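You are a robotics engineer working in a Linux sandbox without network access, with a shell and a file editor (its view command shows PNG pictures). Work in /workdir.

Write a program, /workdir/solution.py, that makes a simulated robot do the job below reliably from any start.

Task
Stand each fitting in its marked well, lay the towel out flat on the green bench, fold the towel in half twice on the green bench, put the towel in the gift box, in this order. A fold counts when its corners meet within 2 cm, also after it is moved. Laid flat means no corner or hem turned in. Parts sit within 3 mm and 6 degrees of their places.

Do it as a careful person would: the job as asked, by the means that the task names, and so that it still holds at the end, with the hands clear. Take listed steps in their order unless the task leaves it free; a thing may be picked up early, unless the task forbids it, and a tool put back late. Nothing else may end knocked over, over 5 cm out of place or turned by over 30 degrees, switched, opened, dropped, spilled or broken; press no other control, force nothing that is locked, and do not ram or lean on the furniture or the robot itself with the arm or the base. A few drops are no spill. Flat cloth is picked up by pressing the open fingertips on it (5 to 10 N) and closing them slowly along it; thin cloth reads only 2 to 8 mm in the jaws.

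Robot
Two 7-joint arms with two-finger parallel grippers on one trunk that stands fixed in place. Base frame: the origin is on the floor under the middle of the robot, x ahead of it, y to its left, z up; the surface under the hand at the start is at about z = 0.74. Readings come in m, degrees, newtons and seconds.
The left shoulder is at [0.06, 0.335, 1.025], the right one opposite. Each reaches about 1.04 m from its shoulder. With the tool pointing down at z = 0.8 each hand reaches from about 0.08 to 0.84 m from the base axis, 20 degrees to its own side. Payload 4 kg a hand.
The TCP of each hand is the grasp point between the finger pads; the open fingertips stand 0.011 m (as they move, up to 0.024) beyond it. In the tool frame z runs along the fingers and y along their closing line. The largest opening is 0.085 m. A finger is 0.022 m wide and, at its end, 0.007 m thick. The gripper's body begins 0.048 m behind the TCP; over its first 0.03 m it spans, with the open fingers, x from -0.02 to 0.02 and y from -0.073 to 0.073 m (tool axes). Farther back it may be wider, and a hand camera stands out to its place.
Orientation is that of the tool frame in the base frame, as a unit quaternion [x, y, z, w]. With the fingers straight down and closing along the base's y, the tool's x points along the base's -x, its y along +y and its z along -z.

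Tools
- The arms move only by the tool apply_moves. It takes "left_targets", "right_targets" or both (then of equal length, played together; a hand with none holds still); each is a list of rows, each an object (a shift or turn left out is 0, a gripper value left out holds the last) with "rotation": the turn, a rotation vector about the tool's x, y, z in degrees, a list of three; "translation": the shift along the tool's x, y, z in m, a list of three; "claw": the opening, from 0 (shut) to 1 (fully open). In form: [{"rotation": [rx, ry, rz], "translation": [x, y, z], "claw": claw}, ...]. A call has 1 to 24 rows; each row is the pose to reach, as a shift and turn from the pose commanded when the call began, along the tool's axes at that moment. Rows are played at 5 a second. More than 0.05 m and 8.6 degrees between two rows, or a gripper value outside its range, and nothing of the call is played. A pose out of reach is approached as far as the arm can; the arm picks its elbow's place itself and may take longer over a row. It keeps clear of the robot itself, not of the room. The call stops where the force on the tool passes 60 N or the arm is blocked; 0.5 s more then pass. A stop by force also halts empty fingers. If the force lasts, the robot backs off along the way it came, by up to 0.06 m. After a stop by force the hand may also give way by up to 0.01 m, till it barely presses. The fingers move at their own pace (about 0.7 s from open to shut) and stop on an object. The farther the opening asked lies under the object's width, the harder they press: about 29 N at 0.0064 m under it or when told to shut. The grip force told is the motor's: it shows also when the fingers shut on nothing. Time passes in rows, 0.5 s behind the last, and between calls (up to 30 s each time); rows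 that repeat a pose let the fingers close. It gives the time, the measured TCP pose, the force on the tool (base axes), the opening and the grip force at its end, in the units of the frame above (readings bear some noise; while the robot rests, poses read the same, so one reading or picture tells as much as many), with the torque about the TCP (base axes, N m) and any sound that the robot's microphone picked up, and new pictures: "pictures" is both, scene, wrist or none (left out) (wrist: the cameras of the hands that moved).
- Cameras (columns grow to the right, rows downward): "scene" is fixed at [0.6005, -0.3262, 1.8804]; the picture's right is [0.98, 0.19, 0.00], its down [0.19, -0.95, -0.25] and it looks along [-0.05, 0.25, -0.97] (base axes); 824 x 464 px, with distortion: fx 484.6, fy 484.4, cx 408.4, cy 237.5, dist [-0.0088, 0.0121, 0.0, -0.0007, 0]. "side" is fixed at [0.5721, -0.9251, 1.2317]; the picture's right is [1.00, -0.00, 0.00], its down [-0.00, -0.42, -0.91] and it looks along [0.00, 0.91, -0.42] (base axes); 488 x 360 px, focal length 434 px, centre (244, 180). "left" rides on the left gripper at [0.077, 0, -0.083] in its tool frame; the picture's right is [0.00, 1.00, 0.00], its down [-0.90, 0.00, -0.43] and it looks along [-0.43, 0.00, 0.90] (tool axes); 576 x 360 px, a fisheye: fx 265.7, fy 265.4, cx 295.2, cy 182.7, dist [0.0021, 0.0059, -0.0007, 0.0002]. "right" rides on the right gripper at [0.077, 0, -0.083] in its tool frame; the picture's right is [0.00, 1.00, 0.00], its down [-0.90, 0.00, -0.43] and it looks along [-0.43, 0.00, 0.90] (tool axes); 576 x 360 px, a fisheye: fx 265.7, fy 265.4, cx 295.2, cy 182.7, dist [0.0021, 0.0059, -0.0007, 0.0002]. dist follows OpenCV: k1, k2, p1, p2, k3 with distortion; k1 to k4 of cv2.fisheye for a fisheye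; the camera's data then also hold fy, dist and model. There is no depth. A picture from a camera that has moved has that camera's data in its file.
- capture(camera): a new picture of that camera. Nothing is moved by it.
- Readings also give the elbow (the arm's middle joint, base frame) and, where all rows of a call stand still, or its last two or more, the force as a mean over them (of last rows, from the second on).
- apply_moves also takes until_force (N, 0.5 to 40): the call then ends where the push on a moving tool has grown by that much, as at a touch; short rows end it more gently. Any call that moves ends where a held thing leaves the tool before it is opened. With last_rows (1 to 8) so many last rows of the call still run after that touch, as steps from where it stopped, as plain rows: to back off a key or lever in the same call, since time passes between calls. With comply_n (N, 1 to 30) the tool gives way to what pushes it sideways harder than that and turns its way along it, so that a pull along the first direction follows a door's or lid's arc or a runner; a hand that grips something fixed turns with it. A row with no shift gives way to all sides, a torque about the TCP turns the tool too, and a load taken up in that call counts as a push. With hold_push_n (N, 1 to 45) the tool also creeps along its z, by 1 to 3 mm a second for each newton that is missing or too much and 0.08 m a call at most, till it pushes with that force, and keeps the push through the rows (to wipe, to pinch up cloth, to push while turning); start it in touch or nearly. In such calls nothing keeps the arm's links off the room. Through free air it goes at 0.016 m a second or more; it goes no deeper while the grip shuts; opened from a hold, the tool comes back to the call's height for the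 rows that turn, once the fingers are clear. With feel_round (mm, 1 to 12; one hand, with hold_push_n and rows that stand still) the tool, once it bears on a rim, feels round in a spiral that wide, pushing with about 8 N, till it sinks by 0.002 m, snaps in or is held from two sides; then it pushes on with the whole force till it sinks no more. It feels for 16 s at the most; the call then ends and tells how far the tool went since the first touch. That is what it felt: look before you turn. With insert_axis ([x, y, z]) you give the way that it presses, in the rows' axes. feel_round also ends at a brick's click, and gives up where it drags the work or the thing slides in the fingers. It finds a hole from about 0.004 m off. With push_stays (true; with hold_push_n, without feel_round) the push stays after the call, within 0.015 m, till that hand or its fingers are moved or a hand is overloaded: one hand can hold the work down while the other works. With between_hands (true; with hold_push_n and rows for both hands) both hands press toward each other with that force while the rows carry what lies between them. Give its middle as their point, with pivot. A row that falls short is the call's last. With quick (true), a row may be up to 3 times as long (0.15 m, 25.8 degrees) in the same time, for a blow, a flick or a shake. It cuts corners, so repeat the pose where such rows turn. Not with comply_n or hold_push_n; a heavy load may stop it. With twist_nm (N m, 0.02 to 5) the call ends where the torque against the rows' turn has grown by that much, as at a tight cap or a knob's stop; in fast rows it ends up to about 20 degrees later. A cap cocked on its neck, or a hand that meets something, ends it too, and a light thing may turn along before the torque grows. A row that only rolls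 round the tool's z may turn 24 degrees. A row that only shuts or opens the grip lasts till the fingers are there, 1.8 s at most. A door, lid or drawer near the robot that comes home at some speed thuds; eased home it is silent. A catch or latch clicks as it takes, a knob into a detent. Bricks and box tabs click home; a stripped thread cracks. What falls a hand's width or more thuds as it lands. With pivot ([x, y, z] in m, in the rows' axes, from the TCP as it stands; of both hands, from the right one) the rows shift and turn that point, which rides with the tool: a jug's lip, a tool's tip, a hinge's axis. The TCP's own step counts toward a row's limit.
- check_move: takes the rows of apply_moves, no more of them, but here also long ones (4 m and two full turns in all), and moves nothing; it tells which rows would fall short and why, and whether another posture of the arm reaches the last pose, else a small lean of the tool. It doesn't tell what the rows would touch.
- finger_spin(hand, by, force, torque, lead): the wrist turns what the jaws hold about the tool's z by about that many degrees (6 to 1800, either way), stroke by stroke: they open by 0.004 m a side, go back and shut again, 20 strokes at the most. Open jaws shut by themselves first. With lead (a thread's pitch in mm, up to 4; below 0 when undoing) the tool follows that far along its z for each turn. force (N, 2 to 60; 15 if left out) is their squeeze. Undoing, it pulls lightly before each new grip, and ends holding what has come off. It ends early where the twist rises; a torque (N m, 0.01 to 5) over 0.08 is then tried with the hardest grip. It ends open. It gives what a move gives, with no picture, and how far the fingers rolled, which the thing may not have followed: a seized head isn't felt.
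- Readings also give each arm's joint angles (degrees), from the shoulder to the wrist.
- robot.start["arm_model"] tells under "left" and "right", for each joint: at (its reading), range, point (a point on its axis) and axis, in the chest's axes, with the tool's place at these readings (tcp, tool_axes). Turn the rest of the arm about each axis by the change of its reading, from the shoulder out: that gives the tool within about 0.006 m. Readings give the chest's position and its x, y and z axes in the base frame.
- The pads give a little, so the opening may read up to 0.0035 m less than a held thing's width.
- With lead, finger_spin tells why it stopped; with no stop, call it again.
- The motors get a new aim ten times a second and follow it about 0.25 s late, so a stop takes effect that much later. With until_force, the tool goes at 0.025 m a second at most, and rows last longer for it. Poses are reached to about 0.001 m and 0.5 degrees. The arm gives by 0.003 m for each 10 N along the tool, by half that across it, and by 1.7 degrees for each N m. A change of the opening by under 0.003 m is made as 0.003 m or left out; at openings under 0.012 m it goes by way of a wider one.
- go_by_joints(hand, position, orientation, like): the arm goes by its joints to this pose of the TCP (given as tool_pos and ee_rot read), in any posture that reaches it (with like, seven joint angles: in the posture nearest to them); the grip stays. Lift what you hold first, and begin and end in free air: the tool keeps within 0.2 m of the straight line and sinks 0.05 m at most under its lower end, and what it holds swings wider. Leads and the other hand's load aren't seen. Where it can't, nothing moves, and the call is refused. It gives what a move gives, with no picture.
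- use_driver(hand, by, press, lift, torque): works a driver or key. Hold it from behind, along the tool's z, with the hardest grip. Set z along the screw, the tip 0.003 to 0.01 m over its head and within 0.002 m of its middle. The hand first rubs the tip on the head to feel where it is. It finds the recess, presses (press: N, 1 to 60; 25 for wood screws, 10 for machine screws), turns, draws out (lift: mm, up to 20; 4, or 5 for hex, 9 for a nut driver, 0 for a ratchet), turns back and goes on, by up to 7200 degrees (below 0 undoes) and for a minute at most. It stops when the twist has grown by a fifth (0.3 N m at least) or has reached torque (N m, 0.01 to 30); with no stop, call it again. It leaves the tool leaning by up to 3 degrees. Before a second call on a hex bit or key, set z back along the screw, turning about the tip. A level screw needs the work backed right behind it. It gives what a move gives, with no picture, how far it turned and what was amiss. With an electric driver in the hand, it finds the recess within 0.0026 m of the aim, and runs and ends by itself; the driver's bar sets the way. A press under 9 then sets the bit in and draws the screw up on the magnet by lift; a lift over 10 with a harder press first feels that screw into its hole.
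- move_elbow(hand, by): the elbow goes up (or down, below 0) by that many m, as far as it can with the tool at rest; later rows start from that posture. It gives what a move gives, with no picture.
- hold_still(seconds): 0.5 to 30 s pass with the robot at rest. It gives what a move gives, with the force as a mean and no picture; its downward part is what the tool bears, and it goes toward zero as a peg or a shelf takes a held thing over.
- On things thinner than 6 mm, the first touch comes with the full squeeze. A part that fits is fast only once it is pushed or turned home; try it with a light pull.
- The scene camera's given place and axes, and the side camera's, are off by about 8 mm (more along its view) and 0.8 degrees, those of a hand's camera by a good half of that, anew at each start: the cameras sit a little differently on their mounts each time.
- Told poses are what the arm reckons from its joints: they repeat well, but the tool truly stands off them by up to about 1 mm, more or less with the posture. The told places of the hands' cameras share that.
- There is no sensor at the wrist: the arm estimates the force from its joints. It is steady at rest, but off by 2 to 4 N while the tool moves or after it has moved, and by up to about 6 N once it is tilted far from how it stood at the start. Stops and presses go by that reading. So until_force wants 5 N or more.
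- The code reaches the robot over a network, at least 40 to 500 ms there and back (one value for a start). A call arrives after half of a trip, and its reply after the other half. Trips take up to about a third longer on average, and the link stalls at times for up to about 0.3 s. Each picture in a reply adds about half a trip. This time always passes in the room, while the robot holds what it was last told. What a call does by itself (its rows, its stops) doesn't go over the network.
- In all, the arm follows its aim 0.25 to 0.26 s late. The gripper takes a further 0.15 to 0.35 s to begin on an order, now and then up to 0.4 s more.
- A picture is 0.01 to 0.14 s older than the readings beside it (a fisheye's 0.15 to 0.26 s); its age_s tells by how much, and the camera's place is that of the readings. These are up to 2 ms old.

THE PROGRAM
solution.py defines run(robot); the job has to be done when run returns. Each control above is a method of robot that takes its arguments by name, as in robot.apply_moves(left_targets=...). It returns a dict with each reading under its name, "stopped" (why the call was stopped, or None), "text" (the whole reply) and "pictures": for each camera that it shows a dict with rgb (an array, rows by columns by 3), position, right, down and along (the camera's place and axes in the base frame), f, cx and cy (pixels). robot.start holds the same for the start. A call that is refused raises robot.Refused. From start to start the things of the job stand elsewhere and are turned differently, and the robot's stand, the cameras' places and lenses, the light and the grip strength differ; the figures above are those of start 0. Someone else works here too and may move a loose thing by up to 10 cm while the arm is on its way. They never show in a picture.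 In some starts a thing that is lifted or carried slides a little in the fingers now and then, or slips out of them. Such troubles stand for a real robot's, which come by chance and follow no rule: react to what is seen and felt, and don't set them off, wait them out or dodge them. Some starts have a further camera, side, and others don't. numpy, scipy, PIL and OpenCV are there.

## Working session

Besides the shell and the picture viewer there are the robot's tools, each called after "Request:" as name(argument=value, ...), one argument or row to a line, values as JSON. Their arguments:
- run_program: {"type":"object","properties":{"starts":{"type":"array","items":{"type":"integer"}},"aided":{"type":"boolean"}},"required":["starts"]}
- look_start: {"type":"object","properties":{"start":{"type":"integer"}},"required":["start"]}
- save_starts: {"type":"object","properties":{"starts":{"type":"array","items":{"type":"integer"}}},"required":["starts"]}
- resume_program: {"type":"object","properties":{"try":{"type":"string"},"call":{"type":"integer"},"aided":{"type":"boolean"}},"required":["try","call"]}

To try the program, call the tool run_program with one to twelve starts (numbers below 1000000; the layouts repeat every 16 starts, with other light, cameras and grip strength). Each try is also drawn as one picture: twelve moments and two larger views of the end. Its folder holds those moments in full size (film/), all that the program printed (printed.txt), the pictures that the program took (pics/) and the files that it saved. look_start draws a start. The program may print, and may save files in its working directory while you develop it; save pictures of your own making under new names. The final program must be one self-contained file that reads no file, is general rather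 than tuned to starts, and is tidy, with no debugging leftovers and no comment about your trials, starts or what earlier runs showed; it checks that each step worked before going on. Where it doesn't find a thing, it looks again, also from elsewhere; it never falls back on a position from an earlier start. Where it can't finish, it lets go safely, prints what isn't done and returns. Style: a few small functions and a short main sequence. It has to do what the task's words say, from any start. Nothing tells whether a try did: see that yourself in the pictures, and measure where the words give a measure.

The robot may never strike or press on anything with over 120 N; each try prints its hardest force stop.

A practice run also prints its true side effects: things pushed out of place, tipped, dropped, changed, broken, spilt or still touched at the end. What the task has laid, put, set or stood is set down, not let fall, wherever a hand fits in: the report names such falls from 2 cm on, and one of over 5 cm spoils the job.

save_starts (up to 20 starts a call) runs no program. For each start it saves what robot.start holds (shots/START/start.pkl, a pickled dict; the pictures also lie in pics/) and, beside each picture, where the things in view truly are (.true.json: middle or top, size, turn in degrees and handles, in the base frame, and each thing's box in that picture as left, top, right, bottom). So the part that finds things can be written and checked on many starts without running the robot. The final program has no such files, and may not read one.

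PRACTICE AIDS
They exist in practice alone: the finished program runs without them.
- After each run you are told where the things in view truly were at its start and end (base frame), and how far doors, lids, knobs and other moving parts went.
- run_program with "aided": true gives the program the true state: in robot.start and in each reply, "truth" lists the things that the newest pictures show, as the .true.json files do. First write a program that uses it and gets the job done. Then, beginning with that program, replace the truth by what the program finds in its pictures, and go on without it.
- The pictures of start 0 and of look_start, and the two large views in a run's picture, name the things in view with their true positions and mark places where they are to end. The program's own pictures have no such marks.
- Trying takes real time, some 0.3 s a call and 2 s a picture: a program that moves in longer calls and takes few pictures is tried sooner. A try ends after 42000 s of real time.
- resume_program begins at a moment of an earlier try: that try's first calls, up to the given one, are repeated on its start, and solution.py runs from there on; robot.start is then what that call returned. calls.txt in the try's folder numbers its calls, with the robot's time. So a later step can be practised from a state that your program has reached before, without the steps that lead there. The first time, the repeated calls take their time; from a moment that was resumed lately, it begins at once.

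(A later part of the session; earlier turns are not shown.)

```bash
cd /workdir/dev; cat p4_see.py p5_hold.py
```

```text
# ---------------------------------------------------------------- seeing the towel

CLOTH_Z = BENCH_Z + 0.004
Corner = collections.namedtuple("Corner", "point edges angle clean")


class Outline:
    """The towel's outline, seen from above in one or more pictures."""

    def __init__(self, views, bench):
        self.grid = Grid(bench[0] - 0.02, bench[1], 0.0015)
        cloth, bare, self.seen = np.zeros((3, *self.grid.xy.shape[:2]), bool)
        for view in views:
            greenness, warmth, light = view.tints(self.grid.xy, CLOTH_Z)
            sees = view.sees(self.grid.xy, CLOTH_Z)
            cloth |= sees & (warmth > 0.7)
            bare |= sees & (warmth < 0.3) & (greenness > -0.08) & (light > -0.9)
            self.seen |= sees
        self.mask = ndimage.binary_fill_holes(largest(ndimage.binary_opening(cloth & ~bare, iterations=2)))
        self.area = self.mask.sum() * self.grid.cell ** 2
        self.depth = ndimage.distance_transform_edt(self.mask) * self.grid.cell
        self.bare = ndimage.binary_dilation(bare, iterations=5)
        self.line = self.trace() if self.area > 0.002 else np.zeros((0, 2))

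    def trace(self):
        """Points round the outline, 2 mm apart and anticlockwise."""
        ring = max(cv2.findContours(self.mask.astype(np.uint8), cv2.RETR_EXTERNAL, cv2.CHAIN_APPROX_NONE)[0], key=len)
        ring = ndimage.gaussian_filter1d(self.grid.place(ring[:, 0, ::-1]), 1.5, axis=0, mode="wrap")
        way = np.r_[0, np.cumsum(norm(np.diff(ring, axis=0)))]
        return np.stack([np.interp(np.arange(0, way[-1], 0.002), way, side) for side in ring.T], -1)

    def at(self, raster, xy):
        return ndimage.map_coordinates(raster, (np.atleast_2d(xy) - self.grid.low).T / self.grid.cell, order=0)

    def corners(self):
        """The outline's tips; a clean one is square and has straight edges."""
        ahead, behind = (np.roll(self.line, shift, 0) - self.line for shift in (-14, 14))
        angles = np.degrees(np.arctan2(cross(ahead, behind), (ahead * behind).sum(1))) % 360
        found = []
        for index in np.flatnonzero((angles < 135) & (angles == ndimage.minimum_filter1d(angles, 25, mode="wrap"))):
            sides = [self.line[(index + way * np.arange(4, 26)) % len(self.line)] for way in (1, -1)]
            edges = np.array([unit(side[11:].mean(0) - side[:11].mean(0)) for side in sides])
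            angle = wrap(bearing(edges[1]) - bearing(edges[0]))
            wavy = max(np.std(cross(side, edge)) for side, edge in zip(sides, edges))
            point, clean = self.line[index], abs(angle - 90) < 17 and wavy < 0.0015
            if clean:
                middles = [side.mean(0) for side in sides]
                point = middles[0] + edges[0] * cross(middles[1] - middles[0], edges[1]) / cross(*edges)
                clean = norm(point - self.line[index]) < 0.008
            if self.at(self.bare, self.line[index])[0]:
                found.append(Corner(point if clean else self.line[index], edges, angle, clean))
        return found


def hanging_tip(view, under):
    """A place on the ray to the cloth just over the lowest tip of the towel that hangs over a place."""
    grid = Grid((-0.15, BENCH_Z + 0.05), (0.15, 1.3), 0.0015)
    xy, z = under + grid.xy[..., :1] * along(bearing(under - view.position[:2]) + 90), grid.xy[..., 1]
    cloth = largest(ndimage.binary_opening(view.sees(xy, z) & (view.tints(xy, z)[1] > 0.9), iterations=1))
    levels = np.flatnonzero(cloth.any(0))
    if len(levels) < 20:
        return None
    level = levels[15]
    return np.r_[xy[cloth[:, level], level].mean(0), z[0, level]]


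def meeting(rays):
    """The place nearest to some rays (origin, point), and by how much it misses them."""
    across = [np.eye(3) - np.outer(unit(point - origin), unit(point - origin)) for origin, point in rays]
    place = np.linalg.solve(sum(across), sum(plane @ origin for plane, (origin, _) in zip(across, rays)))
    return place, max(norm(plane @ (place - origin)) for plane, (origin, _) in zip(across, rays))


# ---------------------------------------------------------------- handling the towel

TOWEL = np.array([0.27, 0.4])
HANG_Z = 1.39


class Site:
    """The places on the bench where the towel is worked."""

    def __init__(self, bench, box):
        self.bench, self.box = bench, box
        self.near = max(bench[0, 0] + 0.04, 0.33)
        self.middle = np.array([self.near + 0.14, box[1] + BOX_HALF[1] + 0.24])
        self.hanging = np.array([min(bench[1, 0] - 0.18, 0.66), box[1] + BOX_HALF[1]])


def holds(rig, hands):
    return all(0.0012 < rig.width(hand) < 0.04 for hand in hands)


def reaching(arm, xy, z, heading):
    """A pose for the fingertips at a place, the fingers leaning outward as much as the arm needs."""
    outward, scored = along(arm.azimuth(xy) - heading), []
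    for lean in (0, 10, -10, 20, -20, 30, 40, 50, 60, 70):
        pose = pose_at(xy, z, heading, lean * outward[0], lean * outward[1])
        scored.append((min(arm.slack(arm.posture(pose), NOTHING), 0.06) - abs(lean) * 1e-4, pose))
    return max(scored, key=lambda entry: entry[0])[1]


def scan(rig, hand, site, centre, distance=0.42):
    """The towel's outline, from two pictures round a place."""
    return Outline([rig.look_at(hand, centre + (shift, 0), distance) for shift in (0.0, -0.3 * distance)], site.bench)


def pinch_pose(arm, xy, closing, heading=None):
    """A pose with both fingertips on the bench that closes along a direction."""
    wanted = arm.azimuth(xy) if heading is None else heading
    nearest = wanted + wrap(bearing(closing) + 90 - wanted, 180)
    headings = [nearest, nearest - np.sign(nearest - wanted) * 180][:1 + (heading is None)]
    ways = ([pose_at(xy, BENCH_Z + up, turn, tilt) for up in (0.11, 0.0)]
            for tilt in (0, 10, -10, 20, -20, 30, -30) for turn in headings)
    slack, way = arm.first_fit(ways, 0.03)
    if slack < 0:
        raise Mishap("the towel is out of reach")
    return way[1]


def pinch(rig, hand, pose, opening, drift, force=7):
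    """Presses the open fingertips on the cloth and closes them along it, the hand drifting meanwhile."""
    rig.travel(hand, shifted(pose, z=0.11), [pose], opening)
    rig.move({hand: shifted(pose, z=0.035)}, opening, step=0.025, rest=1)
    rig.move({hand: shifted(pose, z=-0.012)}, step=0.005, until_force=6)
    touch = rig.pose(hand)
    shares = np.r_[0, 0, np.linspace(0, 1, 9)]
    rig.move({hand: [shifted(touch, share * np.array(drift)) for share in shares]},
             opening * (1 - np.r_[shares[1:], 1]), hold_push_n=force)
    if rig.width(hand) > 0.03:
        rig.stay([hand], 0.0, hold_push_n=force)
    rig.lift([hand], 0.008)
    if not holds(rig, [hand]):
        raise Mishap("the pinch took no cloth")


def carry(rig, ways, step=0.04, rest=0, ease=True):
    if rig.move(ways, step=step, rest=rest, ease=ease) or not holds(rig, ways):
        raise Mishap("the towel left a hand")


def release(rig, hands, opening=0.04):
    rig.stay(hands, opening)
    rig.lift(hands, 0.09)


def unpinch(rig, hand, opening, drift, force=6):
    """Sets a pleat down and spreads it out again with the fingertips."""
    rig.move({hand: shifted(rig.pose(hand), z=-0.03)}, step=0.004, until_force=5)
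    touch = rig.pose(hand)
    shares = np.linspace(0, 1, 9)[1:]
    rig.move({hand: [shifted(touch, share * np.array(drift)) for share in np.r_[0, shares]]},
             np.r_[0.006 + (opening - 0.006) * shares, opening], hold_push_n=force)
    rig.lift([hand], 0.06)


def hung(arm, site, z=HANG_Z):
    return reaching(arm, site.hanging, z, arm.azimuth(site.hanging))


def hang(rig, hand, site):
    """Lifts the towel by one hand till it hangs free."""
    arm = rig.arms[hand]
    carry(rig, {hand: reaching(arm, rig.tip(hand)[:2], 1.15, rig.pose(hand)[3])})
    carry(rig, {hand: hung(arm, site)})


def facing(arm, place, back=0.0, aside=0.0):
    """A pose with the fingers nearly level, for taking cloth that hangs at a place."""
    heading = arm.azimuth(place) - 45 * arm.side
    xy = place[:2] - back * along(heading) + aside * along(heading + 90)
    return pose_at(xy, place[2], heading, 80, point=(0, 0, 0.008))


def take_lowest(rig, hand):
    """Takes the lowest tip of the towel that hangs from the other hand."""
    arm, under = rig.arms[hand], rig.tip(OTHER[hand])[:2]
    tip = np.r_[under, 1.05]
    rig.travel(hand, facing(arm, tip, 0.11, 0.05 * arm.side), grip=OPEN)
    for _ in range(5):
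        rays = []
        for aside in (0.05 * arm.side, -0.05 * arm.side):
            rig.move({hand: facing(arm, tip, 0.11, aside)})
            view = rig.look(hand)
            rays.append((view.position, hanging_tip(view, tip[:2])))
        if any(point is None for _, point in rays):
            carry(rig, {OTHER[hand]: shifted(rig.pose(OTHER[hand]), z=-0.08)})
            continue
        place, miss = meeting(rays)
        print('LOWEST', place, '%.4f' % miss)
        settled = miss < 0.004 and norm(place - tip) < 0.02
        if norm(place[:2] - under) < 0.15:
            tip = np.r_[place[:2], max(place[2], 0.88)]
        if settled:
            rig.move({hand: [facing(arm, tip, 0.07), facing(arm, tip)]}, step=0.02, rest=1)
            snap(rig)
            rig.stay([hand], 0.0)
            if holds(rig, [hand]):
                return
            rig.move({hand: facing(arm, tip, 0.11)}, OPEN)
    raise Mishap("the hanging corner wasn't caught")


def swing_stations(rig, upper, turns):
    """Poses of both hands as the cloth between them turns from upright through level, by some degrees."""
    lower = OTHER[upper]
    high, low = rig.tip(upper), rig.tip(lower)
    half = norm(high - low) / 2 - 0.004
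    ways = {hand: [] for hand in HANDS}
    for turn in turns:
        for hand, sign in ((upper, 1), (lower, -1)):
            arm, (up, out) = rig.arms[hand], half * along(turn)
            xy = (high + low)[:2] / 2 + (0, arm.side * out)
            ways[hand].append(reaching(arm, xy, (high + low)[2] / 2 + sign * up, arm.azimuth(xy)))
    return ways


def hand_over(rig, upper, site):
    """Lifts the hand that holds the lowest tip till the towel hangs from it, and opens the other."""
    lower, span = OTHER[upper], norm(rig.tip("left") - rig.tip("right"))
    carry(rig, swing_stations(rig, upper, (45, 90)))
    parting = np.r_[site.hanging, HANG_Z - 0.85 * span]
    carry(rig, {lower: hung(rig.arms[lower], site), upper: facing(rig.arms[upper], parting, 0.25 * span)})
    rig.stay([upper], OPEN)
    rig.move({upper: facing(rig.arms[upper], parting, 0.14)})


def lay(rig, end, way, drop, headings, span, low=0.012):
    """Lifts the towel with both hands till it hangs, and draws it out along x, ending round a place."""
    travel, ways = drop + 0.05, {}
    for hand, arm in rig.arms.items():
        final = end + (0, arm.side * span / 2)
        stations = ((travel, drop + 0.05), (travel - 0.1, drop - 0.03), (0.03, low + 0.025), (0, low))
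        ways[hand] = [reaching(arm, final - (way * short, 0), BENCH_Z + up, headings[hand]) for short, up in stations]
    if rig.tip("left")[2] < 0.85:
        carry(rig, {hand: reaching(arm, rig.tip(hand)[:2], 0.9, rig.pose(hand)[3]) for hand, arm in rig.arms.items()}, ease=False)
    carry(rig, {hand: ways[hand][0] for hand in HANDS}, rest=2)
    snap(rig)
    carry(rig, {hand: ways[hand][1:] for hand in HANDS}, step=0.03)
```

```bash
cd /workdir/dev; cat e5.py shim.py mk.sh mock.py /tmp/t7.py
```

```text
def snap(rig):
    for cam in ('scene', 'side'):
        if cam in rig.robot.start['pictures']: rig.robot.capture(camera=cam)
def show(rig, o, views=None):
    C = o.corners(); print('OUTLINE area %.3f' % (o.area / .12), [(c.point.round(3).tolist(), round(c.angle), int(c.clean)) for c in C]); return C
def tip_pinch(rig, hand, o, c, across):
    near = o.mask & (norm(o.grid.xy - c.point) < 0.06)
    axis = unit(o.grid.xy[near].mean(0) - c.point)
    if across: xy, closing, opening = c.point + 0.028 * axis, along(bearing(axis) + 90), 0.08
    else: xy, closing, opening = c.point + 0.036 * axis, axis, 0.045
    pose = pinch_pose(rig.arms[hand], xy, closing)
    print('TIP', hand, c.point, axis, across, pose)
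    if pose is None: raise Lost
    pinch(rig, hand, pose, opening)
def corner_pinch(rig, hand, c, toward):
    k = int(np.argmax(c.edges @ unit(toward - c.point))); e1, e2 = c.edges[k], c.edges[1 - k]
    pose = pinch_pose(rig.arms[hand], c.point + 0.034 * e1 + 0.016 * e2, e1)
    print('CORNER', hand, c.point, e1, e2, pose)
    if pose is None: raise Lost
    pinch(rig, hand, pose, 0.046, 0.02 * e1)
    return e2
def flatten(rig, spy, bench, box, across):
    y0 = box[1] + 0.131; yc = y0 + 0.235; xn = max(bench[0, 0] + 0.045, 0.345); xf = xn + 0.29; mid = np.array([xn + 0.145, yc])
    for h in HANDS: rig.park(h)
    o = scan(rig, 'left', bench, mid); C = show(rig, o)
    centre = o.grid.xy[o.mask].mean(0)
    tip_pinch(rig, 'left', o, max(C, key=lambda c: norm(c.point - centre) - c.angle / 3000), across)
    trail(rig, 'left', [np.array([mid[0], y0 + 0.0]), np.array([mid[0] - 0.03, y0 + 0.46])]); snap(rig)
    o = scan(rig, 'right', bench, mid - (0, 0.14)); C = show(rig, o)
    tip_pinch(rig, 'right', o, max(C, key=lambda c: norm(c.point - rig.tip('left')[:2])), across)
    print('SPAN', norm(rig.tip('left') - rig.tip('right')))
    lay(rig, np.array([xn + 0.01, yc]), -1, 0.27, {'left': -10, 'right': 30}, low=0.045); snap(rig)
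    save_state(rig, 'W', bench=bench, box=box)
    rig.lift(['left'], -0.025); release(rig, ['left'])
    o = scan(rig, 'left', bench, mid + (0.04, 0.03)); C = show(rig, o)
    grip = rig.tip('right')[:2]; print('dist', [round(norm(c.point - grip), 3) for c in C])
    C = [c for c in C if c.clean and c.point[0] > xn + 0.1]
    if not C: raise Lost
    c = min(C, key=lambda c: abs(norm(c.point - grip) - 0.37))
    body = corner_pinch(rig, 'left', c, grip)
    span = rig.tip('left')[:2] - grip; print('SPAN', norm(span))
    way = 1 if cross(span, body) > 0 else -1
    lay(rig, np.array([xf if way > 0 else xn + 0.01, yc]), way, 0.29, {'right': 30}); snap(rig)
    save_state(rig, 'laid', bench=bench, box=box)
    unpinch(rig, 'left', 0.046, (0, 0.02)); unpinch(rig, 'right', 0.046, (0, -0.0))
    rig.park('right'); o = scan(rig, 'left', bench, mid); C = show(rig, o); snap(rig)
    save_state(rig, 'flat1', bench=bench, box=box)
    pairs = [(a, b) for a in C for b in C if a.clean and b.clean and a.point[1] - b.point[1] > 0.22 and abs(norm(a.point - b.point) - 0.39) < 0.03]
    if not pairs: raise Lost
    a, b = min(pairs, key=lambda p: (p[0].point[0] + p[1].point[0]) * way)
    corner_pinch(rig, 'left', a, b.point); body = corner_pinch(rig, 'right', b, a.point)
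    way = 1 if body[0] < 0 else -1
    lay(rig, np.array([xf if way > 0 else xn + 0.01, yc]), way, 0.29, {}); snap(rig)
    save_state(rig, 'laid2', bench=bench, box=box)
    unpinch(rig, 'left', 0.046, (0, 0.02)); unpinch(rig, 'right', 0.046, (0, -0.02))
    rig.park('right'); o = scan(rig, 'left', bench, mid); C = show(rig, o); snap(rig)
    save_state(rig, 'flat2', bench=bench, box=box)
def run(robot):
    spy, rig = begin(robot); print(os.getcwd(), sys.argv)
    try:
        bench, box = survey(rig)
        print('bench', bench.ravel(), 'box', box, 'fix', rig.camera_fix)
        stand_fittings(rig, bench, box)
        save_state(rig, 'fit', bench=bench, box=box)
        for attempt in range(3):
            try:
                flatten(rig, spy, bench, box, (int(box[0] * 20) + attempt) % 2); break
            except Lost:
                print('LOST'); snap(rig); release(rig, HANDS)
                if spy.log[-1][1]['clock'] > 300: break
    except Failed as e:
        builtins.print('FAILED', e); print('FAILED', e)
    pickle.dump(spy.log, open('log.pkl', 'wb'))


# ---- development shim
import time, pickle, os, sys, builtins
np.set_printoptions(precision=4, suppress=True, linewidth=200)
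LOG = open('log.txt', 'w')
def print(*a): builtins.print(*a, file=LOG, flush=True)
class Spy:
    def __init__(s, robot): s.r = robot; s.start = robot.start; s.Refused = robot.Refused; s.n = 0; s.log = []; s.truth = robot.start.get('truth'); s.lastT = None
    def __getattr__(s, name):
        f = getattr(s.r, name)
        def call(**kw):
            t = time.time(); s.n += 1
            try: L = f(**kw)
            except s.Refused as e: print(s.n, name, 'REFUSED', e); raise
            fr = sys._getframe(1); who = []
            while fr and fr.f_code.co_name != 'run': who.append(fr.f_code.co_name); fr = fr.f_back
            who = [w for w in who if w not in ('move', 'stay')][:2]
            o = []
            for h in HANDS:
                if h + '_targets' in kw or kw.get('hand') == h:
                    a = Rotation.from_matrix(Rotation.from_quat(L[h + '_ee_rot']).as_matrix() * [1, -1, -1]).as_euler('ZYX', degrees=True) * [1, -1, 1]
                    o.append('%s %.4f %.4f %.4f h%.0f t%.0f r%.0f w%.1f F%.0f,%.0f,%.0f' % (h[0].upper(), *L[h + '_tool_pos'], *a, L[h + '_width'] * 1000, *L[h + '_ft_force']))
            print(s.n, '%.0fs(%.0f)' % (L.get('clock', 0), time.time() - t), '<'.join(who), *o, '!' + L['stopped'][15:75] if L['stopped'] else '', 'PIC' if L.get('pictures') else '')
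            if 'feel_round' in kw: print('   ', L['text'].splitlines()[-2:])
            for c, p in (L.get('pictures') or {}).items():
                os.makedirs('v', exist_ok=True); cv2.imwrite('v/%03d_%s.png' % (s.n, c), p['rgb'][..., ::-1])
                import json; json.dump({k: np.array(v).tolist() for k, v in p.items() if k != 'rgb'}, open('v/%03d_%s.json' % (s.n, c), 'w'))
            if L.get('truth'):
                s.truth = L['truth'] + [x for x in s.truth or [] if x['name'] not in [y['name'] for y in L['truth']]]
                for x in L['truth']:
                    if x['name'] == 'towel' and x['own_corners'] != s.lastT: s.lastT = x['own_corners']; print('      T', str(x['own_corners']).replace('0.', '.').replace(', ', ' '), x['lies_open'], x['top_z'])
            if name != 'capture': s.log.append((s.n, {k: v for k, v in L.items() if k not in ('pictures', 'text')}))
            return L
        return call
def begin(robot):
    spy = Spy(robot); rig = Rig(spy); return spy, rig
def save_state(rig, name, **kw):
    pickle.dump(dict(arms={h: a.__dict__ for h, a in rig.arms.items()}, fix=rig.camera_fix, heading=dict(rig.heading), call=rig.robot.n, reply={k: v for k, v in rig.reply.items() if k != 'pictures'}, **kw), open(name + '.pkl', 'wb'))
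    print('STATE', name, rig.robot.n)
#!/bin/bash
cd /workdir; cat dev/p[0-9]_*.py dev/shim.py $1 > solution.py; python3 -m py_compile solution.py; date
exec(open('/workdir/dev/off.py').read())
VERB=False
class Mock:
    class Refused(Exception): pass
    def __init__(s,cx,cy,st=0):
        s.start=pickle.load(open(f'/workdir/shots/{st}/start.pkl','rb')); s.arms={h:Arm(s.start,h) for h in HANDS}
        s.q={h:np.radians(s.start[h+'_joint angles']) for h in HANDS}; s.w={h:OPEN for h in HANDS}; s.t=0; s.worst=(9,''); s.n=0
        s.bench=np.array([[cx-.3,cy-.465],[cx+.3,cy+.465]]); s.box=np.array([cx-.14,cy-.215,0])
        for a in s.arms.values(): a.walls=s.bench[1]
    def reply(s):
        r={'stopped':None,'pictures':{}}
        for h in HANDS:
            p,R,_,_=s.arms[h].forward(s.q[h]); r[h+'_tool_pos']=p; r[h+'_ee_rot']=Rotation.from_matrix(R).as_quat(); r[h+'_width']=max(s.w[h],.004); r[h+'_joint angles']=np.degrees(s.q[h])
        return r
    def who(s):
        fr=sys._getframe(2); w=[]
        while fr: w.append(fr.f_code.co_name); fr=fr.f_back
        return '<'.join([x for x in w if x not in('move','stay','carry','<module>')][:2])
    def apply_moves(s,**kw):
        hs=[h for h in HANDS if h+'_targets' in kw]; o={h:s.arms[h].forward(s.q[h])[:2] for h in hs}; least=9; jump=0
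        for i in range(len(kw[hs[0]+'_targets'])):
            for h in hs:
                r=kw[h+'_targets'][i]; p=o[h][0]+o[h][1]@r['translation']; R=o[h][1]@Rotation.from_rotvec(r['rotation'],degrees=True).as_matrix()
                if 'until_force' in kw: p[2]=max(p[2],.765)
                a=Rotation.from_matrix(R*[1,-1,-1]).as_euler('ZYX',degrees=True)*[1,-1,1]
                q=s.arms[h].solve(s.q[h],np.r_[p,a]); assert q is not None
                jump=max(jump,np.abs(q-s.q[h]).max()); s.q[h]=q; s.w[h]=r.get('claw',s.w[h]/OPEN)*OPEN
            least=min(least,*[s.arms[h].slack(s.q[h],s.arms[OTHER[h]].balls(s.q[OTHER[h]])) for h in hs]); s.t+=.2
        s.t+=.6; s.worst=min(s.worst,(least,s.who()))
        if VERB or least<0.01 or jump>.6: builtins.print('   ',s.who(),'%.3f jump%.0f'%(least,np.degrees(jump)),*[(h[0],np.degrees(s.q[h]).round().astype(int).tolist()) for h in hs])
        return s.reply()
    def go_by_joints(s,hand,like,**kw):
        d=np.abs(np.radians(like)-s.q[hand]).max(); s.q[hand]=np.radians(like); s.t+=2+2*d
        if VERB: builtins.print('    JOINTS',hand,np.round(like))
        return s.reply()
import builtins
def snap(rig): pass
def mockrig(cx,cy):
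    m=Mock(cx,cy); rig=Rig(m); rig.note(m.reply())
    for a in rig.arms.values(): a.walls=m.bench[1]
    rig.move({"left": pose_at((0.5, 0.22), 1.05, 0, 25), "right": pose_at((0.5, -0.18), 1.05, 0, 25)}, OPEN)
    for h in HANDS: rig.park(h)
    class V: pass
    def look(h):
        v=V(); p=rig.pose(h); v.position=p[:3]+axes_of(p)@CAMERA; return v
    rig.look=look
    return m,rig,Site(m.bench,m.box)
BENCHES=[(.485,.02),(.485,.12),(.56,.07),(.635,.02),(.635,.12)]
exec(open('/workdir/dev/mock.py').read())
def print(*a): pass
for cx,cy in BENCHES:
  for Ls in ((.46,),(.3,.36,.44),(.4,.43)):
    m,rig,site=mockrig(cx,cy); builtins.print(cx,cy,Ls)
    try:
        pinch(rig,'left',pinch_pose(rig.arms['left'],site.middle+(.1,0),along(30)),.05,(0,0)); hang(rig,'left',site); up_='left'
        for i,L in enumerate(Ls):
            hanging_tip=lambda v,u: rig.tip(up_)+(.01,-.02,-L+.02)
            take_lowest(rig,OTHER[up_])
            if i<len(Ls)-1: hand_over(rig,up_,site); up_=OTHER[up_]
        span=norm(rig.tip('left')-rig.tip('right'))-.005
        carry(rig,swing_stations(rig,up_,(45,))); 
        lay(rig,site.middle+(.15,-.01),1,.22,{'left':-30,'right':45},span,.045)
        rig.lift(['left'],-.025); release(rig,['left'])
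        for sh in (0,-.12): rig.look_at('left',site.middle+(sh,0),.42)
        g=rig.tip('right')[:2]; e1=along(-56); c=g-.37*e1
        pinch(rig,'left',pinch_pose(rig.arms['left'],c+.034*e1,e1),.046,.02*e1)
        sp=rig.tip('left')-rig.tip('right')
        lay(rig,site.middle-(.12,0),-1,.25,{'left':rig.pose('left')[3]+90-bearing(sp),'right':50},norm(sp))
        unpinch(rig,'left',.046,(0,.02)); release(rig,['right'])
        for h in ('right','left'): rig.park(h)
    except Mishap as e:
        import traceback; builtins.print('  MISHAP',e,[f.name for f in traceback.extract_tb(e.__traceback__)][1:])
    builtins.print('  t %.0f'%m.t,'%.3f %s'%m.worst)
```

```bash
cd /workdir/dev; cat p2_box.py p3_fit.py off.py lg.sh tops.py; time python3 /tmp/t7.py
```

```text
# ---------------------------------------------------------------- bench and box

WELL_X = np.array([-0.093, -0.033, 0.027, 0.085])
WELL_Y = -0.094
WELL_RADII = np.array([0.0198, 0.0228, 0.0183, 0.0183])
WELL_KINDS = ("plug", "strainer", "hook", "hook")
FLOOR_Z, INSERT_Z, RIM_Z = BENCH_Z + 0.004, BENCH_Z + 0.014, BENCH_Z + 0.035
BOX_HALF = np.array([0.125, 0.131])
COMPARTMENT = np.array([0.0, 0.0375])
MOUNT_PLAY = np.repeat([0.005, 0.008], 3)


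def on_box(box, xy):
    """Places given in the frame of a box (x, y, yaw), in the base frame."""
    return box[:2] + np.asarray(xy) @ along(np.array([box[2], box[2] + 90]))


def in_box(box, xy, margin=0.0):
    own = (xy - box[:2]) @ along(np.array([box[2], box[2] + 90])).T
    return (np.abs(own) < BOX_HALF + margin).all(-1)


def wells_of(box):
    return on_box(box, np.c_[WELL_X, np.full(4, WELL_Y)])


def find_bench(views):
    """The low and high corner of the green top."""
    grid = Grid((0.05, -0.7), (1.15, 0.8), 0.004)
    seen = np.array([view.sees(grid.xy, BENCH_Z) for view in views])
    green = np.array([view.tints(grid.xy, BENCH_Z)[0] > -0.05 for view in views])
    top = largest(ndimage.binary_opening((green & seen).sum(0) > seen.sum(0) * 0.5, iterations=2))
    if top.sum() * grid.cell ** 2 < 0.2:
        raise Failed("the green bench isn't in sight")
    spans = []
    for other in (1, 0):
        across = seen.any(0) & (top.sum(1 - other, keepdims=True) * grid.cell > 0.2)
        spans.append(np.flatnonzero(top.sum(other) > 0.4 * across.sum(other) + 5)[[0, -1]])
    return grid.place(np.transpose(spans))


def box_pattern(cell):
    """How the box looks from above: a light floor beside a dark insert with wells and labels."""
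    x, y = np.moveaxis(Grid((-0.118, -0.124), (0.119, 0.125), cell).xy, -1, 0)
    pattern = (y > -0.059).astype(np.float32)
    for well_x, radius in zip(WELL_X, WELL_RADII):
        pattern[np.hypot(x - well_x, y - WELL_Y) < radius - 0.001] = 0.8
        pattern[(np.abs(x - well_x - radius - 0.007) < 0.004) & (np.abs(y - WELL_Y) < 0.02)] = 0.4
    return pattern - cv2.GaussianBlur(pattern, (0, 0), 8)


def find_box(view, near, within=0.13):
    """The box (x, y, yaw) near a guess of it, or None."""
    own = Grid(-BOX_HALF - within, BOX_HALF + within, 0.002)
    pattern, best = box_pattern(own.cell), (0.45, None)
    for yaw in near[2] + np.arange(-18, 19, 3):
        frame = np.r_[near[:2], yaw]
        places = on_box(frame, own.xy)
        light = np.log(view.colours(places, INSERT_Z)[..., 0] + 10)
        seen = view.sees(places, INSERT_Z).astype(np.float32)
        level = cv2.GaussianBlur(light * seen, (0, 0), 8) / (cv2.GaussianBlur(seen, (0, 0), 8) + 1e-3)
        detail = (light - level) * seen
        energy = cv2.matchTemplate(detail ** 2, np.ones_like(pattern), cv2.TM_CCORR)
        match = cv2.matchTemplate(detail, pattern, cv2.TM_CCORR) / np.sqrt((energy + 30) * (pattern ** 2).sum())
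        if match.max() > best[0]:
            corner = own.place(np.unravel_index(match.argmax(), match.shape))
            best = match.max(), np.r_[on_box(frame, corner + (0.118, 0.124)), yaw]
    return best[1]


def well_rim(view, centre, index):
    """Pixels round the light floor that shows in a well."""
    pixels = edge_ring(view, centre, WELL_RADII[index], FLOOR_Z + 0.005, lambda rgb: rgb[..., 0], 0.008, 0.005)
    return pixels[view.sees(view.ground(pixels, INSERT_Z), INSERT_Z)]


def rim_misfit(view, pixels, centre, index):
    return np.maximum(*[norm(view.ground(pixels, z) - centre) for z in (FLOOR_Z, INSERT_Z)]) - WELL_RADII[index]


def calibrate(rig, box):
    """Corrects both hand cameras by looking at the wells from several sides; gives the box."""
    sightings = []
    for hand, turns in (("left", (45, -45)), ("right", (-80, 0, 80))):
        for turn in turns:
            view = rig.look_at(hand, wells_of(box).mean(0), 0.22, turn)
            seen = find_box(view, box, 0.03)
            if seen is not None:
                sightings.append((view, [well_rim(view, c, i) for i, c in enumerate(wells_of(seen))]))
        if hand == "left":
            rig.park(hand)

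    if len(sightings) < 5:
        return None

    def errors(fixes, box, sways):
        views = [view.corrected(fixes[HANDS.index(view.hand)]) for view, _ in sightings]
        return np.concatenate([rim_misfit(view, rims[index], centre + sway, index)
                               for view, (_, rims), sway in zip(views, sightings, sways)
                               for index, centre in enumerate(wells_of(box))])

    def parts(guess):
        return guess[:12].reshape(2, 6), guess[12:15], guess[15:].reshape(5, 2)

    def misfit(guess):
        fixes, _, sways = parts(guess)
        return np.r_[0.5 * np.tanh(errors(*parts(guess)) / 0.0006), (fixes / MOUNT_PLAY).ravel(), sways.ravel() / 0.0007]

    fixes, box, sways = parts(least_squares(misfit, np.r_[np.zeros(12), box, np.zeros(10)], x_scale="jac").x)
    if np.percentile(np.abs(errors(fixes, box, sways)), 75) > 0.001:
        return None
    rig.camera_fix = dict(zip(HANDS, fixes))
    return box


def survey(rig):
    """Finds the bench and the box and calibrates the cameras."""
    rig.move({"left": pose_at((0.5, 0.22), 1.05, 0, 25), "right": pose_at((0.5, -0.18), 1.05, 0, 25)}, OPEN)
    views = [rig.look(hand) for hand in HANDS]
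    bench = find_bench(views)
    for arm in rig.arms.values():
        arm.walls = bench[1]
    for share in ((0.25, 0.25), (0.3, 0.45), (0.6, 0.3), (0.25, 0.25)):
        spot = bench[0] + share * (bench[1] - bench[0])
        views.append(rig.look_at("right", spot, 0.4))
        box = find_box(views[-1], np.r_[spot, 0], 0.2)
        if box is not None:
            rig.park("right")
            box = calibrate(rig, box)
        if box is not None:
            return find_bench([v.corrected(rig.camera_fix[v.hand]) for v in views]), box
    raise Failed("the gift box isn't found")


# ---------------------------------------------------------------- fittings

FOOT_RADIUS = {"plug": 0.019, "strainer": 0.022, "hook": 0.0175}
FOOT_HEIGHT = {"plug": 0.012, "strainer": 0.010, "hook": 0.005}
GRIP_HEIGHT = {"plug": 0.028, "strainer": 0.029, "hook": 0.032}
PAD = (0, 0, 0.017)
CARRY = 0.046


def find_fittings(view, bench, box):
    """The kind and rough place of each fitting that stands loose on the bench."""
    grid, z = Grid(bench[0] + 0.012, bench[1] - 0.012, 0.0015), BENCH_Z + 0.012
    greenness, warmth, light = view.tints(grid.xy, z)
    unseen = ndimage.binary_dilation(~view.sees(grid.xy, z), iterations=2)
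    blocked = in_box(box, grid.xy, 0.003) | ndimage.binary_dilation(warmth > 0.6, iterations=4)
    blocked |= in_box(box, view.position[:2] + (grid.xy - view.position[:2])
                      * (view.position[2] - RIM_Z) / (view.position[2] - z), 0.003)
    teal = (greenness > 0.12) & (warmth < -0.2)
    odd = ((greenness < -0.06) | teal | (light < -1.0)) & ~blocked
    odd = ndimage.binary_fill_holes(ndimage.binary_closing(odd, iterations=2))
    labels, count = ndimage.label(ndimage.binary_opening(odd, iterations=4))
    found = []
    for blob in (labels == label for label in range(1, count + 1)):
        if 0.0004 < blob.sum() * grid.cell ** 2 < 0.004 and not unseen[blob].any():
            darkest, dark, brightest = np.percentile(light[blob], [10, 30, 95])
            if teal[blob].mean() > 0.08:
                found.append(("hook", (grid.xy[blob].mean(0) + grid.xy[blob & teal].mean(0)) / 2))
            elif darkest < -0.15 and brightest > darkest + 0.3:
                found.append(("plug" if dark < -0.62 else "strainer", grid.xy[blob].mean(0)))
    return found


def centre_of(view, kind, guess):
    """The exact middle of a fitting's round foot in a picture from above, or None."""
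    z, radius = BENCH_Z + FOOT_HEIGHT[kind], FOOT_RADIUS[kind]

    def unlike_bench(rgb):
        shade = np.log(rgb + 8) - np.log(rgb[:, -8:].mean(1, keepdims=True) + 8)
        return np.tanh(2 * np.abs(shade.mean(-1)) + 6 * norm(shade - shade.mean(-1, keepdims=True)))

    for span in (0.009, 0.005, 0.003):
        edge = view.ground(edge_ring(view, guess, radius, z, unlike_bench, span, span + 0.002), z)
        if len(edge) < 20:
            return None
        fit = least_squares(lambda c: norm(edge - c[:2]) - c[2], np.r_[guess, radius], loss="cauchy", f_scale=0.0005)
        guess = fit.x[:2]
    return guess if abs(fit.x[2] - radius) < 0.0015 and np.median(np.abs(fit.fun)) < 0.0007 else None


def holding(kind, xy, foot_z, heading, tilt):
    """The pose in which the pads hold a fitting by its peg."""
    return pose_at(xy, foot_z + GRIP_HEIGHT[kind], heading, tilt, point=PAD)


def plan_carry(rig, kind, place, well):
    """A hand and its poses: looking at the fitting, gripping, lifted, before the well, over it, in it."""
    def ways(arm):
        for swing in (0, -30, 30, -60, 60, -90, 90, -120, 120, -150, 150):
            for tilt in (25, 35, 15, 45):
                first, second = arm.azimuth(place), arm.azimuth(well) + swing
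                yield [pose_at(place, BENCH_Z + 0.18, first, tilt, point=CAMERA),
                       holding(kind, place, BENCH_Z, first, tilt),
                       holding(kind, place, BENCH_Z + CARRY, first, tilt),
                       holding(kind, well - 0.05 * along(second), BENCH_Z + CARRY, second, tilt),
                       holding(kind, well, BENCH_Z + CARRY, second, tilt),
                       holding(kind, well, FLOOR_Z, second, tilt)]

    plans = []
    for hand in ("right", "left"):
        rig.park(OTHER[hand])
        plans.append((*rig.arms[hand].first_fit(ways(rig.arms[hand])), hand))
        if plans[-1][0] >= 0.02:
            break
    slack, poses, hand = max(plans, key=lambda plan: plan[0])
    if slack < 0:
        raise Failed(f"the {kind} is out of reach")
    return hand, poses


def pick_fitting(rig, bench, box, kind, place, well):
    """Grips and lifts a fitting, following it if it was moved; gives the hand and its poses, or None."""
    for _ in range(4):
        hand, poses = plan_carry(rig, kind, place, well)
        rig.park(OTHER[hand])
        rig.travel(hand, poses[0], poses[1:], OPEN)
        view = rig.look(hand)
        near = [xy for name, xy in find_fittings(view, bench, box) if norm(xy - place) < (0.15 if name == kind else 0.015)]
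        if not near:
            return None
        place = min(near, key=lambda xy: norm(xy - place))
        if norm(place - view.position[:2]) < 0.02:
            break
    centre = centre_of(view, kind, place)
    if centre is None:
        return None
    poses[1:3] = [holding(kind, centre, BENCH_Z + up, *poses[1][3:5]) for up in (0, CARRY)]
    rig.move({hand: [shifted(poses[1], z=0.03)]}, 0.042, rest=1)
    if not rig.move({hand: poses[1]}, step=0.005, until_force=8):
        rig.move({hand: poses[1]})
        rig.stay([hand], [0.03, 0.02, 0.0], rows=3)
        poses[1] = rig.pose(hand)
        if 0.007 < rig.width(hand) < 0.026 and not rig.move({hand: poses[2]}, step=0.015):
            return hand, poses
    let_go(rig, hand)
    return None


def let_go(rig, hand):
    rig.stay([hand], min(max(rig.width(hand) + 0.009, 0.02), OPEN))
    rig.lift([hand], 0.06)


def well_centre(view, box, index):
    """The middle of a well in a picture from above, or None."""
    centre = wells_of(box)[index]
    for _ in range(2):
        rim = well_rim(view, centre, index)
        if len(rim) < 20:
            return None
        fit = least_squares(lambda c: rim_misfit(view, rim, c, index), centre, loss="cauchy", f_scale=0.0004)
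        centre = fit.x
    return centre if np.median(np.abs(fit.fun)) < 0.0006 else None


def seat_fitting(rig, hand, seated):
    """Lowers a held fitting into its well, feeling for the well if it meets the rim."""
    rig.move({hand: shifted(seated, z=0.013)}, step=0.015)
    rig.move({hand: shifted(seated, z=0.012)})
    rig.move({hand: shifted(seated, z=-0.002)}, step=0.002, until_force=6)
    if rig.pose(hand)[2] > seated[2] + 0.004:
        down = axes_of(rig.pose(hand)).T @ [0, 0, -1]
        rig.stay([hand], rows=5, hold_push_n=8, feel_round=6, insert_axis=down.tolist())
    return rig.pose(hand)[2] < seated[2] + 0.004 and rig.width(hand) > 0.007


def stand_fitting(rig, bench, box, index, place):
    """Takes the fitting at a place to a well; tells whether it went in."""
    kind, well = WELL_KINDS[index], wells_of(box)[index]
    picked = pick_fitting(rig, bench, box, kind, place, well)
    if picked is None:
        return False
    hand, (_, gripped, lifted, before, over, seated) = picked
    if not rig.move({hand: before}, step=0.03):
        centre = well_centre(rig.look(hand), box, index)
        print("well", None if centre is None else (centre - well) * 1000)
        if centre is not None and not rig.move({hand: shifted(over, centre - well)}, step=0.02):
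            if seat_fitting(rig, hand, shifted(seated, centre - well)):
                let_go(rig, hand)
                return True
    if rig.width(hand) > 0.007:
        here = rig.pose(hand)
        rig.move({hand: [shifted(here, z=lifted[2] - here[2]), lifted, shifted(gripped, z=0.012)]}, step=0.025)
        rig.move({hand: shifted(gripped, z=-0.002)}, step=0.002, until_force=6)
    let_go(rig, hand)
    return False


def stand_fittings(rig, bench, box):
    lookouts = itertools.cycle([("right", (0.68, 0.3)), ("left", (0.6, 0.6)), ("right", (0.4, 0.15)), ("left", (0.3, 0.7))])
    known = []
    for index, kind in enumerate(WELL_KINDS):
        for _ in range(16):
            which = [i for i, (name, _) in enumerate(known) if name == kind]
            if not which:
                hand, share = next(lookouts)
                rig.park(OTHER[hand])
                known = find_fittings(rig.look_at(hand, bench[0] + share * (bench[1] - bench[0]), 0.36), bench, box)
            elif stand_fitting(rig, bench, box, index, known.pop(which[0])[1]):
                break
        else:
            raise Failed(f"the {kind} isn't in its well")
import json, glob, pickle, sys, os, time
for f in sorted(glob.glob('/workdir/dev/p[0-9]_*.py')): exec(compile(open(f).read(), f, 'exec'))
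np.set_printoptions(precision=4, suppress=True, linewidth=200)
def load(f, fix=np.zeros(6)):
    p = json.load(open(f[:-4] + '.json')); p['rgb'] = cv2.imread(f)[:, :, ::-1].copy(); p['position'] = np.array(p['position'])
    Rc = np.array([p['right'], p['down'], p['along']]).T
    s, c = np.sin(np.radians(25.45)), np.cos(np.radians(25.45))
    M = np.array([[0, 1, 0], [-c, 0, -s], [-s, 0, c]]).T
    R = Rc @ M.T; a = Rotation.from_matrix(R * [1, -1, -1]).as_euler('ZYX', degrees=True)
    return View('left' if 'left' in f else 'right', p, np.r_[p['position'] - R @ CAMERA, a[0], -a[1], a[2]], fix)
def truth(st):
    T = {}
    for c in ('scene', 'left', 'right', 'side'):
        try: ts = json.load(open(f'/workdir/shots/{st%16}/pics/000_{c}.true.json'))['things']
        except FileNotFoundError: continue
        for t in ts:
            k = t['name'] + ('_top' if 'top' in t else ''); p = tuple(t.get('centre', t.get('top'))[:2])
            if p not in T.setdefault(k, []): T[k].append(p)
    return {k: np.array(v) for k, v in T.items()}
def up(img): return np.ascontiguousarray(np.clip(img, 0, 255).astype(np.uint8)[::-1, ::-1, ::-1])
#!/bin/bash
# usage: lg.sh dir [from-pattern]
awk -v p="${2:-STATE fit}" 'f{print} index($0,p){f=1}' $1/log.txt | grep -v 'travel<\|set_posture\|look<\|snap' | sed 's/array//g; s/np.float64//g; s/(right hand)//; s/(left hand)//; s/ 0\./ ./g; s/-0\./-./g' | cut -c1-${3:-170}
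exec(open('/workdir/dev/off.py').read())
# usage: tops.py out cols rundir...   top-down pictures of every scan
out,cols=sys.argv[1],int(sys.argv[2]); ims=[]
for d in sys.argv[3:]:
    L=open(d+'/log.txt').read().splitlines(); last=[]
    st=int(d.rstrip('/').split('start')[-1].split('_')[0]); T=truth(st); tb=T['green bench_top'][0]
    g=Grid((tb[0]-.33,tb[1]-.16),(tb[0]+.24,tb[1]+.47),.0021)
    for l in L:
        if 'PIC' in l and 'look' in l: last.append(int(l.split()[0]))
        if l.startswith('OUTLINE'):
            V=[load(glob.glob(d+'/v/%03d_*t.png'%n)[0]) for n in last[-2:]]
            im=V[0].colours(g.xy,CLOTH_Z); s=V[1].sees(g.xy,CLOTH_Z)&~V[0].sees(g.xy,CLOTH_Z); im[s]=V[1].colours(g.xy,CLOTH_Z)[s]
            im=up(im*1.15); cv2.putText(im,'%d:%d'%(st,last[-1]),(3,14),0,.5,(255,255,255),1); ims.append(im)
h,w=np.min([i.shape[:2] for i in ims],0); M=np.zeros((h*((len(ims)+cols-1)//cols),w*cols,3),np.uint8)
for k,i in enumerate(ims): M[k//cols*h:k//cols*h+h,k%cols*w:k%cols*w+w]=i[:h,:w]
cv2.imwrite(out,M)
0.485 0.02 (0.46,)
  t 103 0.036 lay
0.485 0.02 (0.3, 0.36, 0.44)
  MISHAP a move would leave an arm no room ['hand_over', 'carry', 'move']
  t 45 0.052 travel<park
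0.485 0.02 (0.4, 0.43)
  MISHAP a move would leave an arm no room ['hand_over', 'carry', 'move']
  t 46 0.052 travel<park
0.485 0.12 (0.46,)
    travel<look_at 0.060 jump38 ('l', [119, 20, 136, 121, -30, 54, 38])
  t 104 0.045 lay
0.485 0.12 (0.3, 0.36, 0.44)
    lay 0.010 jump20 ('l', [-33, 51, -31, 128, -27, -51, 70]) ('r', [43, 65, 27, 43, -25, 76, 21])
    lift 0.001 jump4 ('l', [-33, 56, -31, 128, -25, -54, 69])
    release 0.001 jump0 ('l', [-33, 56, -31, 128, -25, -54, 69])
  t 140 0.001 lift
0.485 0.12 (0.4, 0.43)
  MISHAP a move would leave an arm no room ['lay', 'carry', 'move']
  t 71 0.046 take_lowest
0.56 0.07 (0.46,)
    travel<look_at 0.054 jump36 ('l', [128, 18, 135, 120, -27, 52, 34])
  t 103 0.041 lay
0.56 0.07 (0.3, 0.36, 0.44)
  MISHAP a move would leave an arm no room ['hand_over', 'carry', 'move']
  t 45 0.088 hand_over
0.56 0.07 (0.4, 0.43)
  MISHAP a move would leave an arm no room ['hand_over', 'carry', 'move']
  t 46 0.069 hand_over
0.635 0.02 (0.46,)
    travel<look_at 0.037 jump52 ('l', [103, 20, 109, 113, -36, 54, 39])
  t 102 0.032 lay
0.635 0.02 (0.3, 0.36, 0.44)
  MISHAP a move would leave an arm no room ['hand_over', 'carry', 'move']
  t 45 0.052 travel<park
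0.635 0.02 (0.4, 0.43)
  MISHAP a move would leave an arm no room ['hand_over', 'carry', 'move']
  t 46 0.052 travel<park
0.635 0.12 (0.46,)
  t 98 0.023 travel<look_at
0.635 0.12 (0.3, 0.36, 0.44)
    lift 0.006 jump4 ('l', [-29, 63, -30, 123, -21, -66, 63])
    release 0.006 jump0 ('l', [-29, 63, -30, 123, -21, -66, 63])
  t 142 0.006 lift
0.635 0.12 (0.4, 0.43)
    hand_over -0.001 jump13 ('l', [-38, 48, -44, 97, -69, 52, 131]) ('r', [47, 18, 28, 48, -18, 56, 9])
    hand_over -0.001 jump0 ('l', [-38, 48, -44, 97, -69, 52, 131])
  MISHAP a move would leave an arm no room ['hand_over', 'move']
  t 51 -0.001 hand_over
real	0m32.530s
user	0m32.470s
sys	0m0.146s
```

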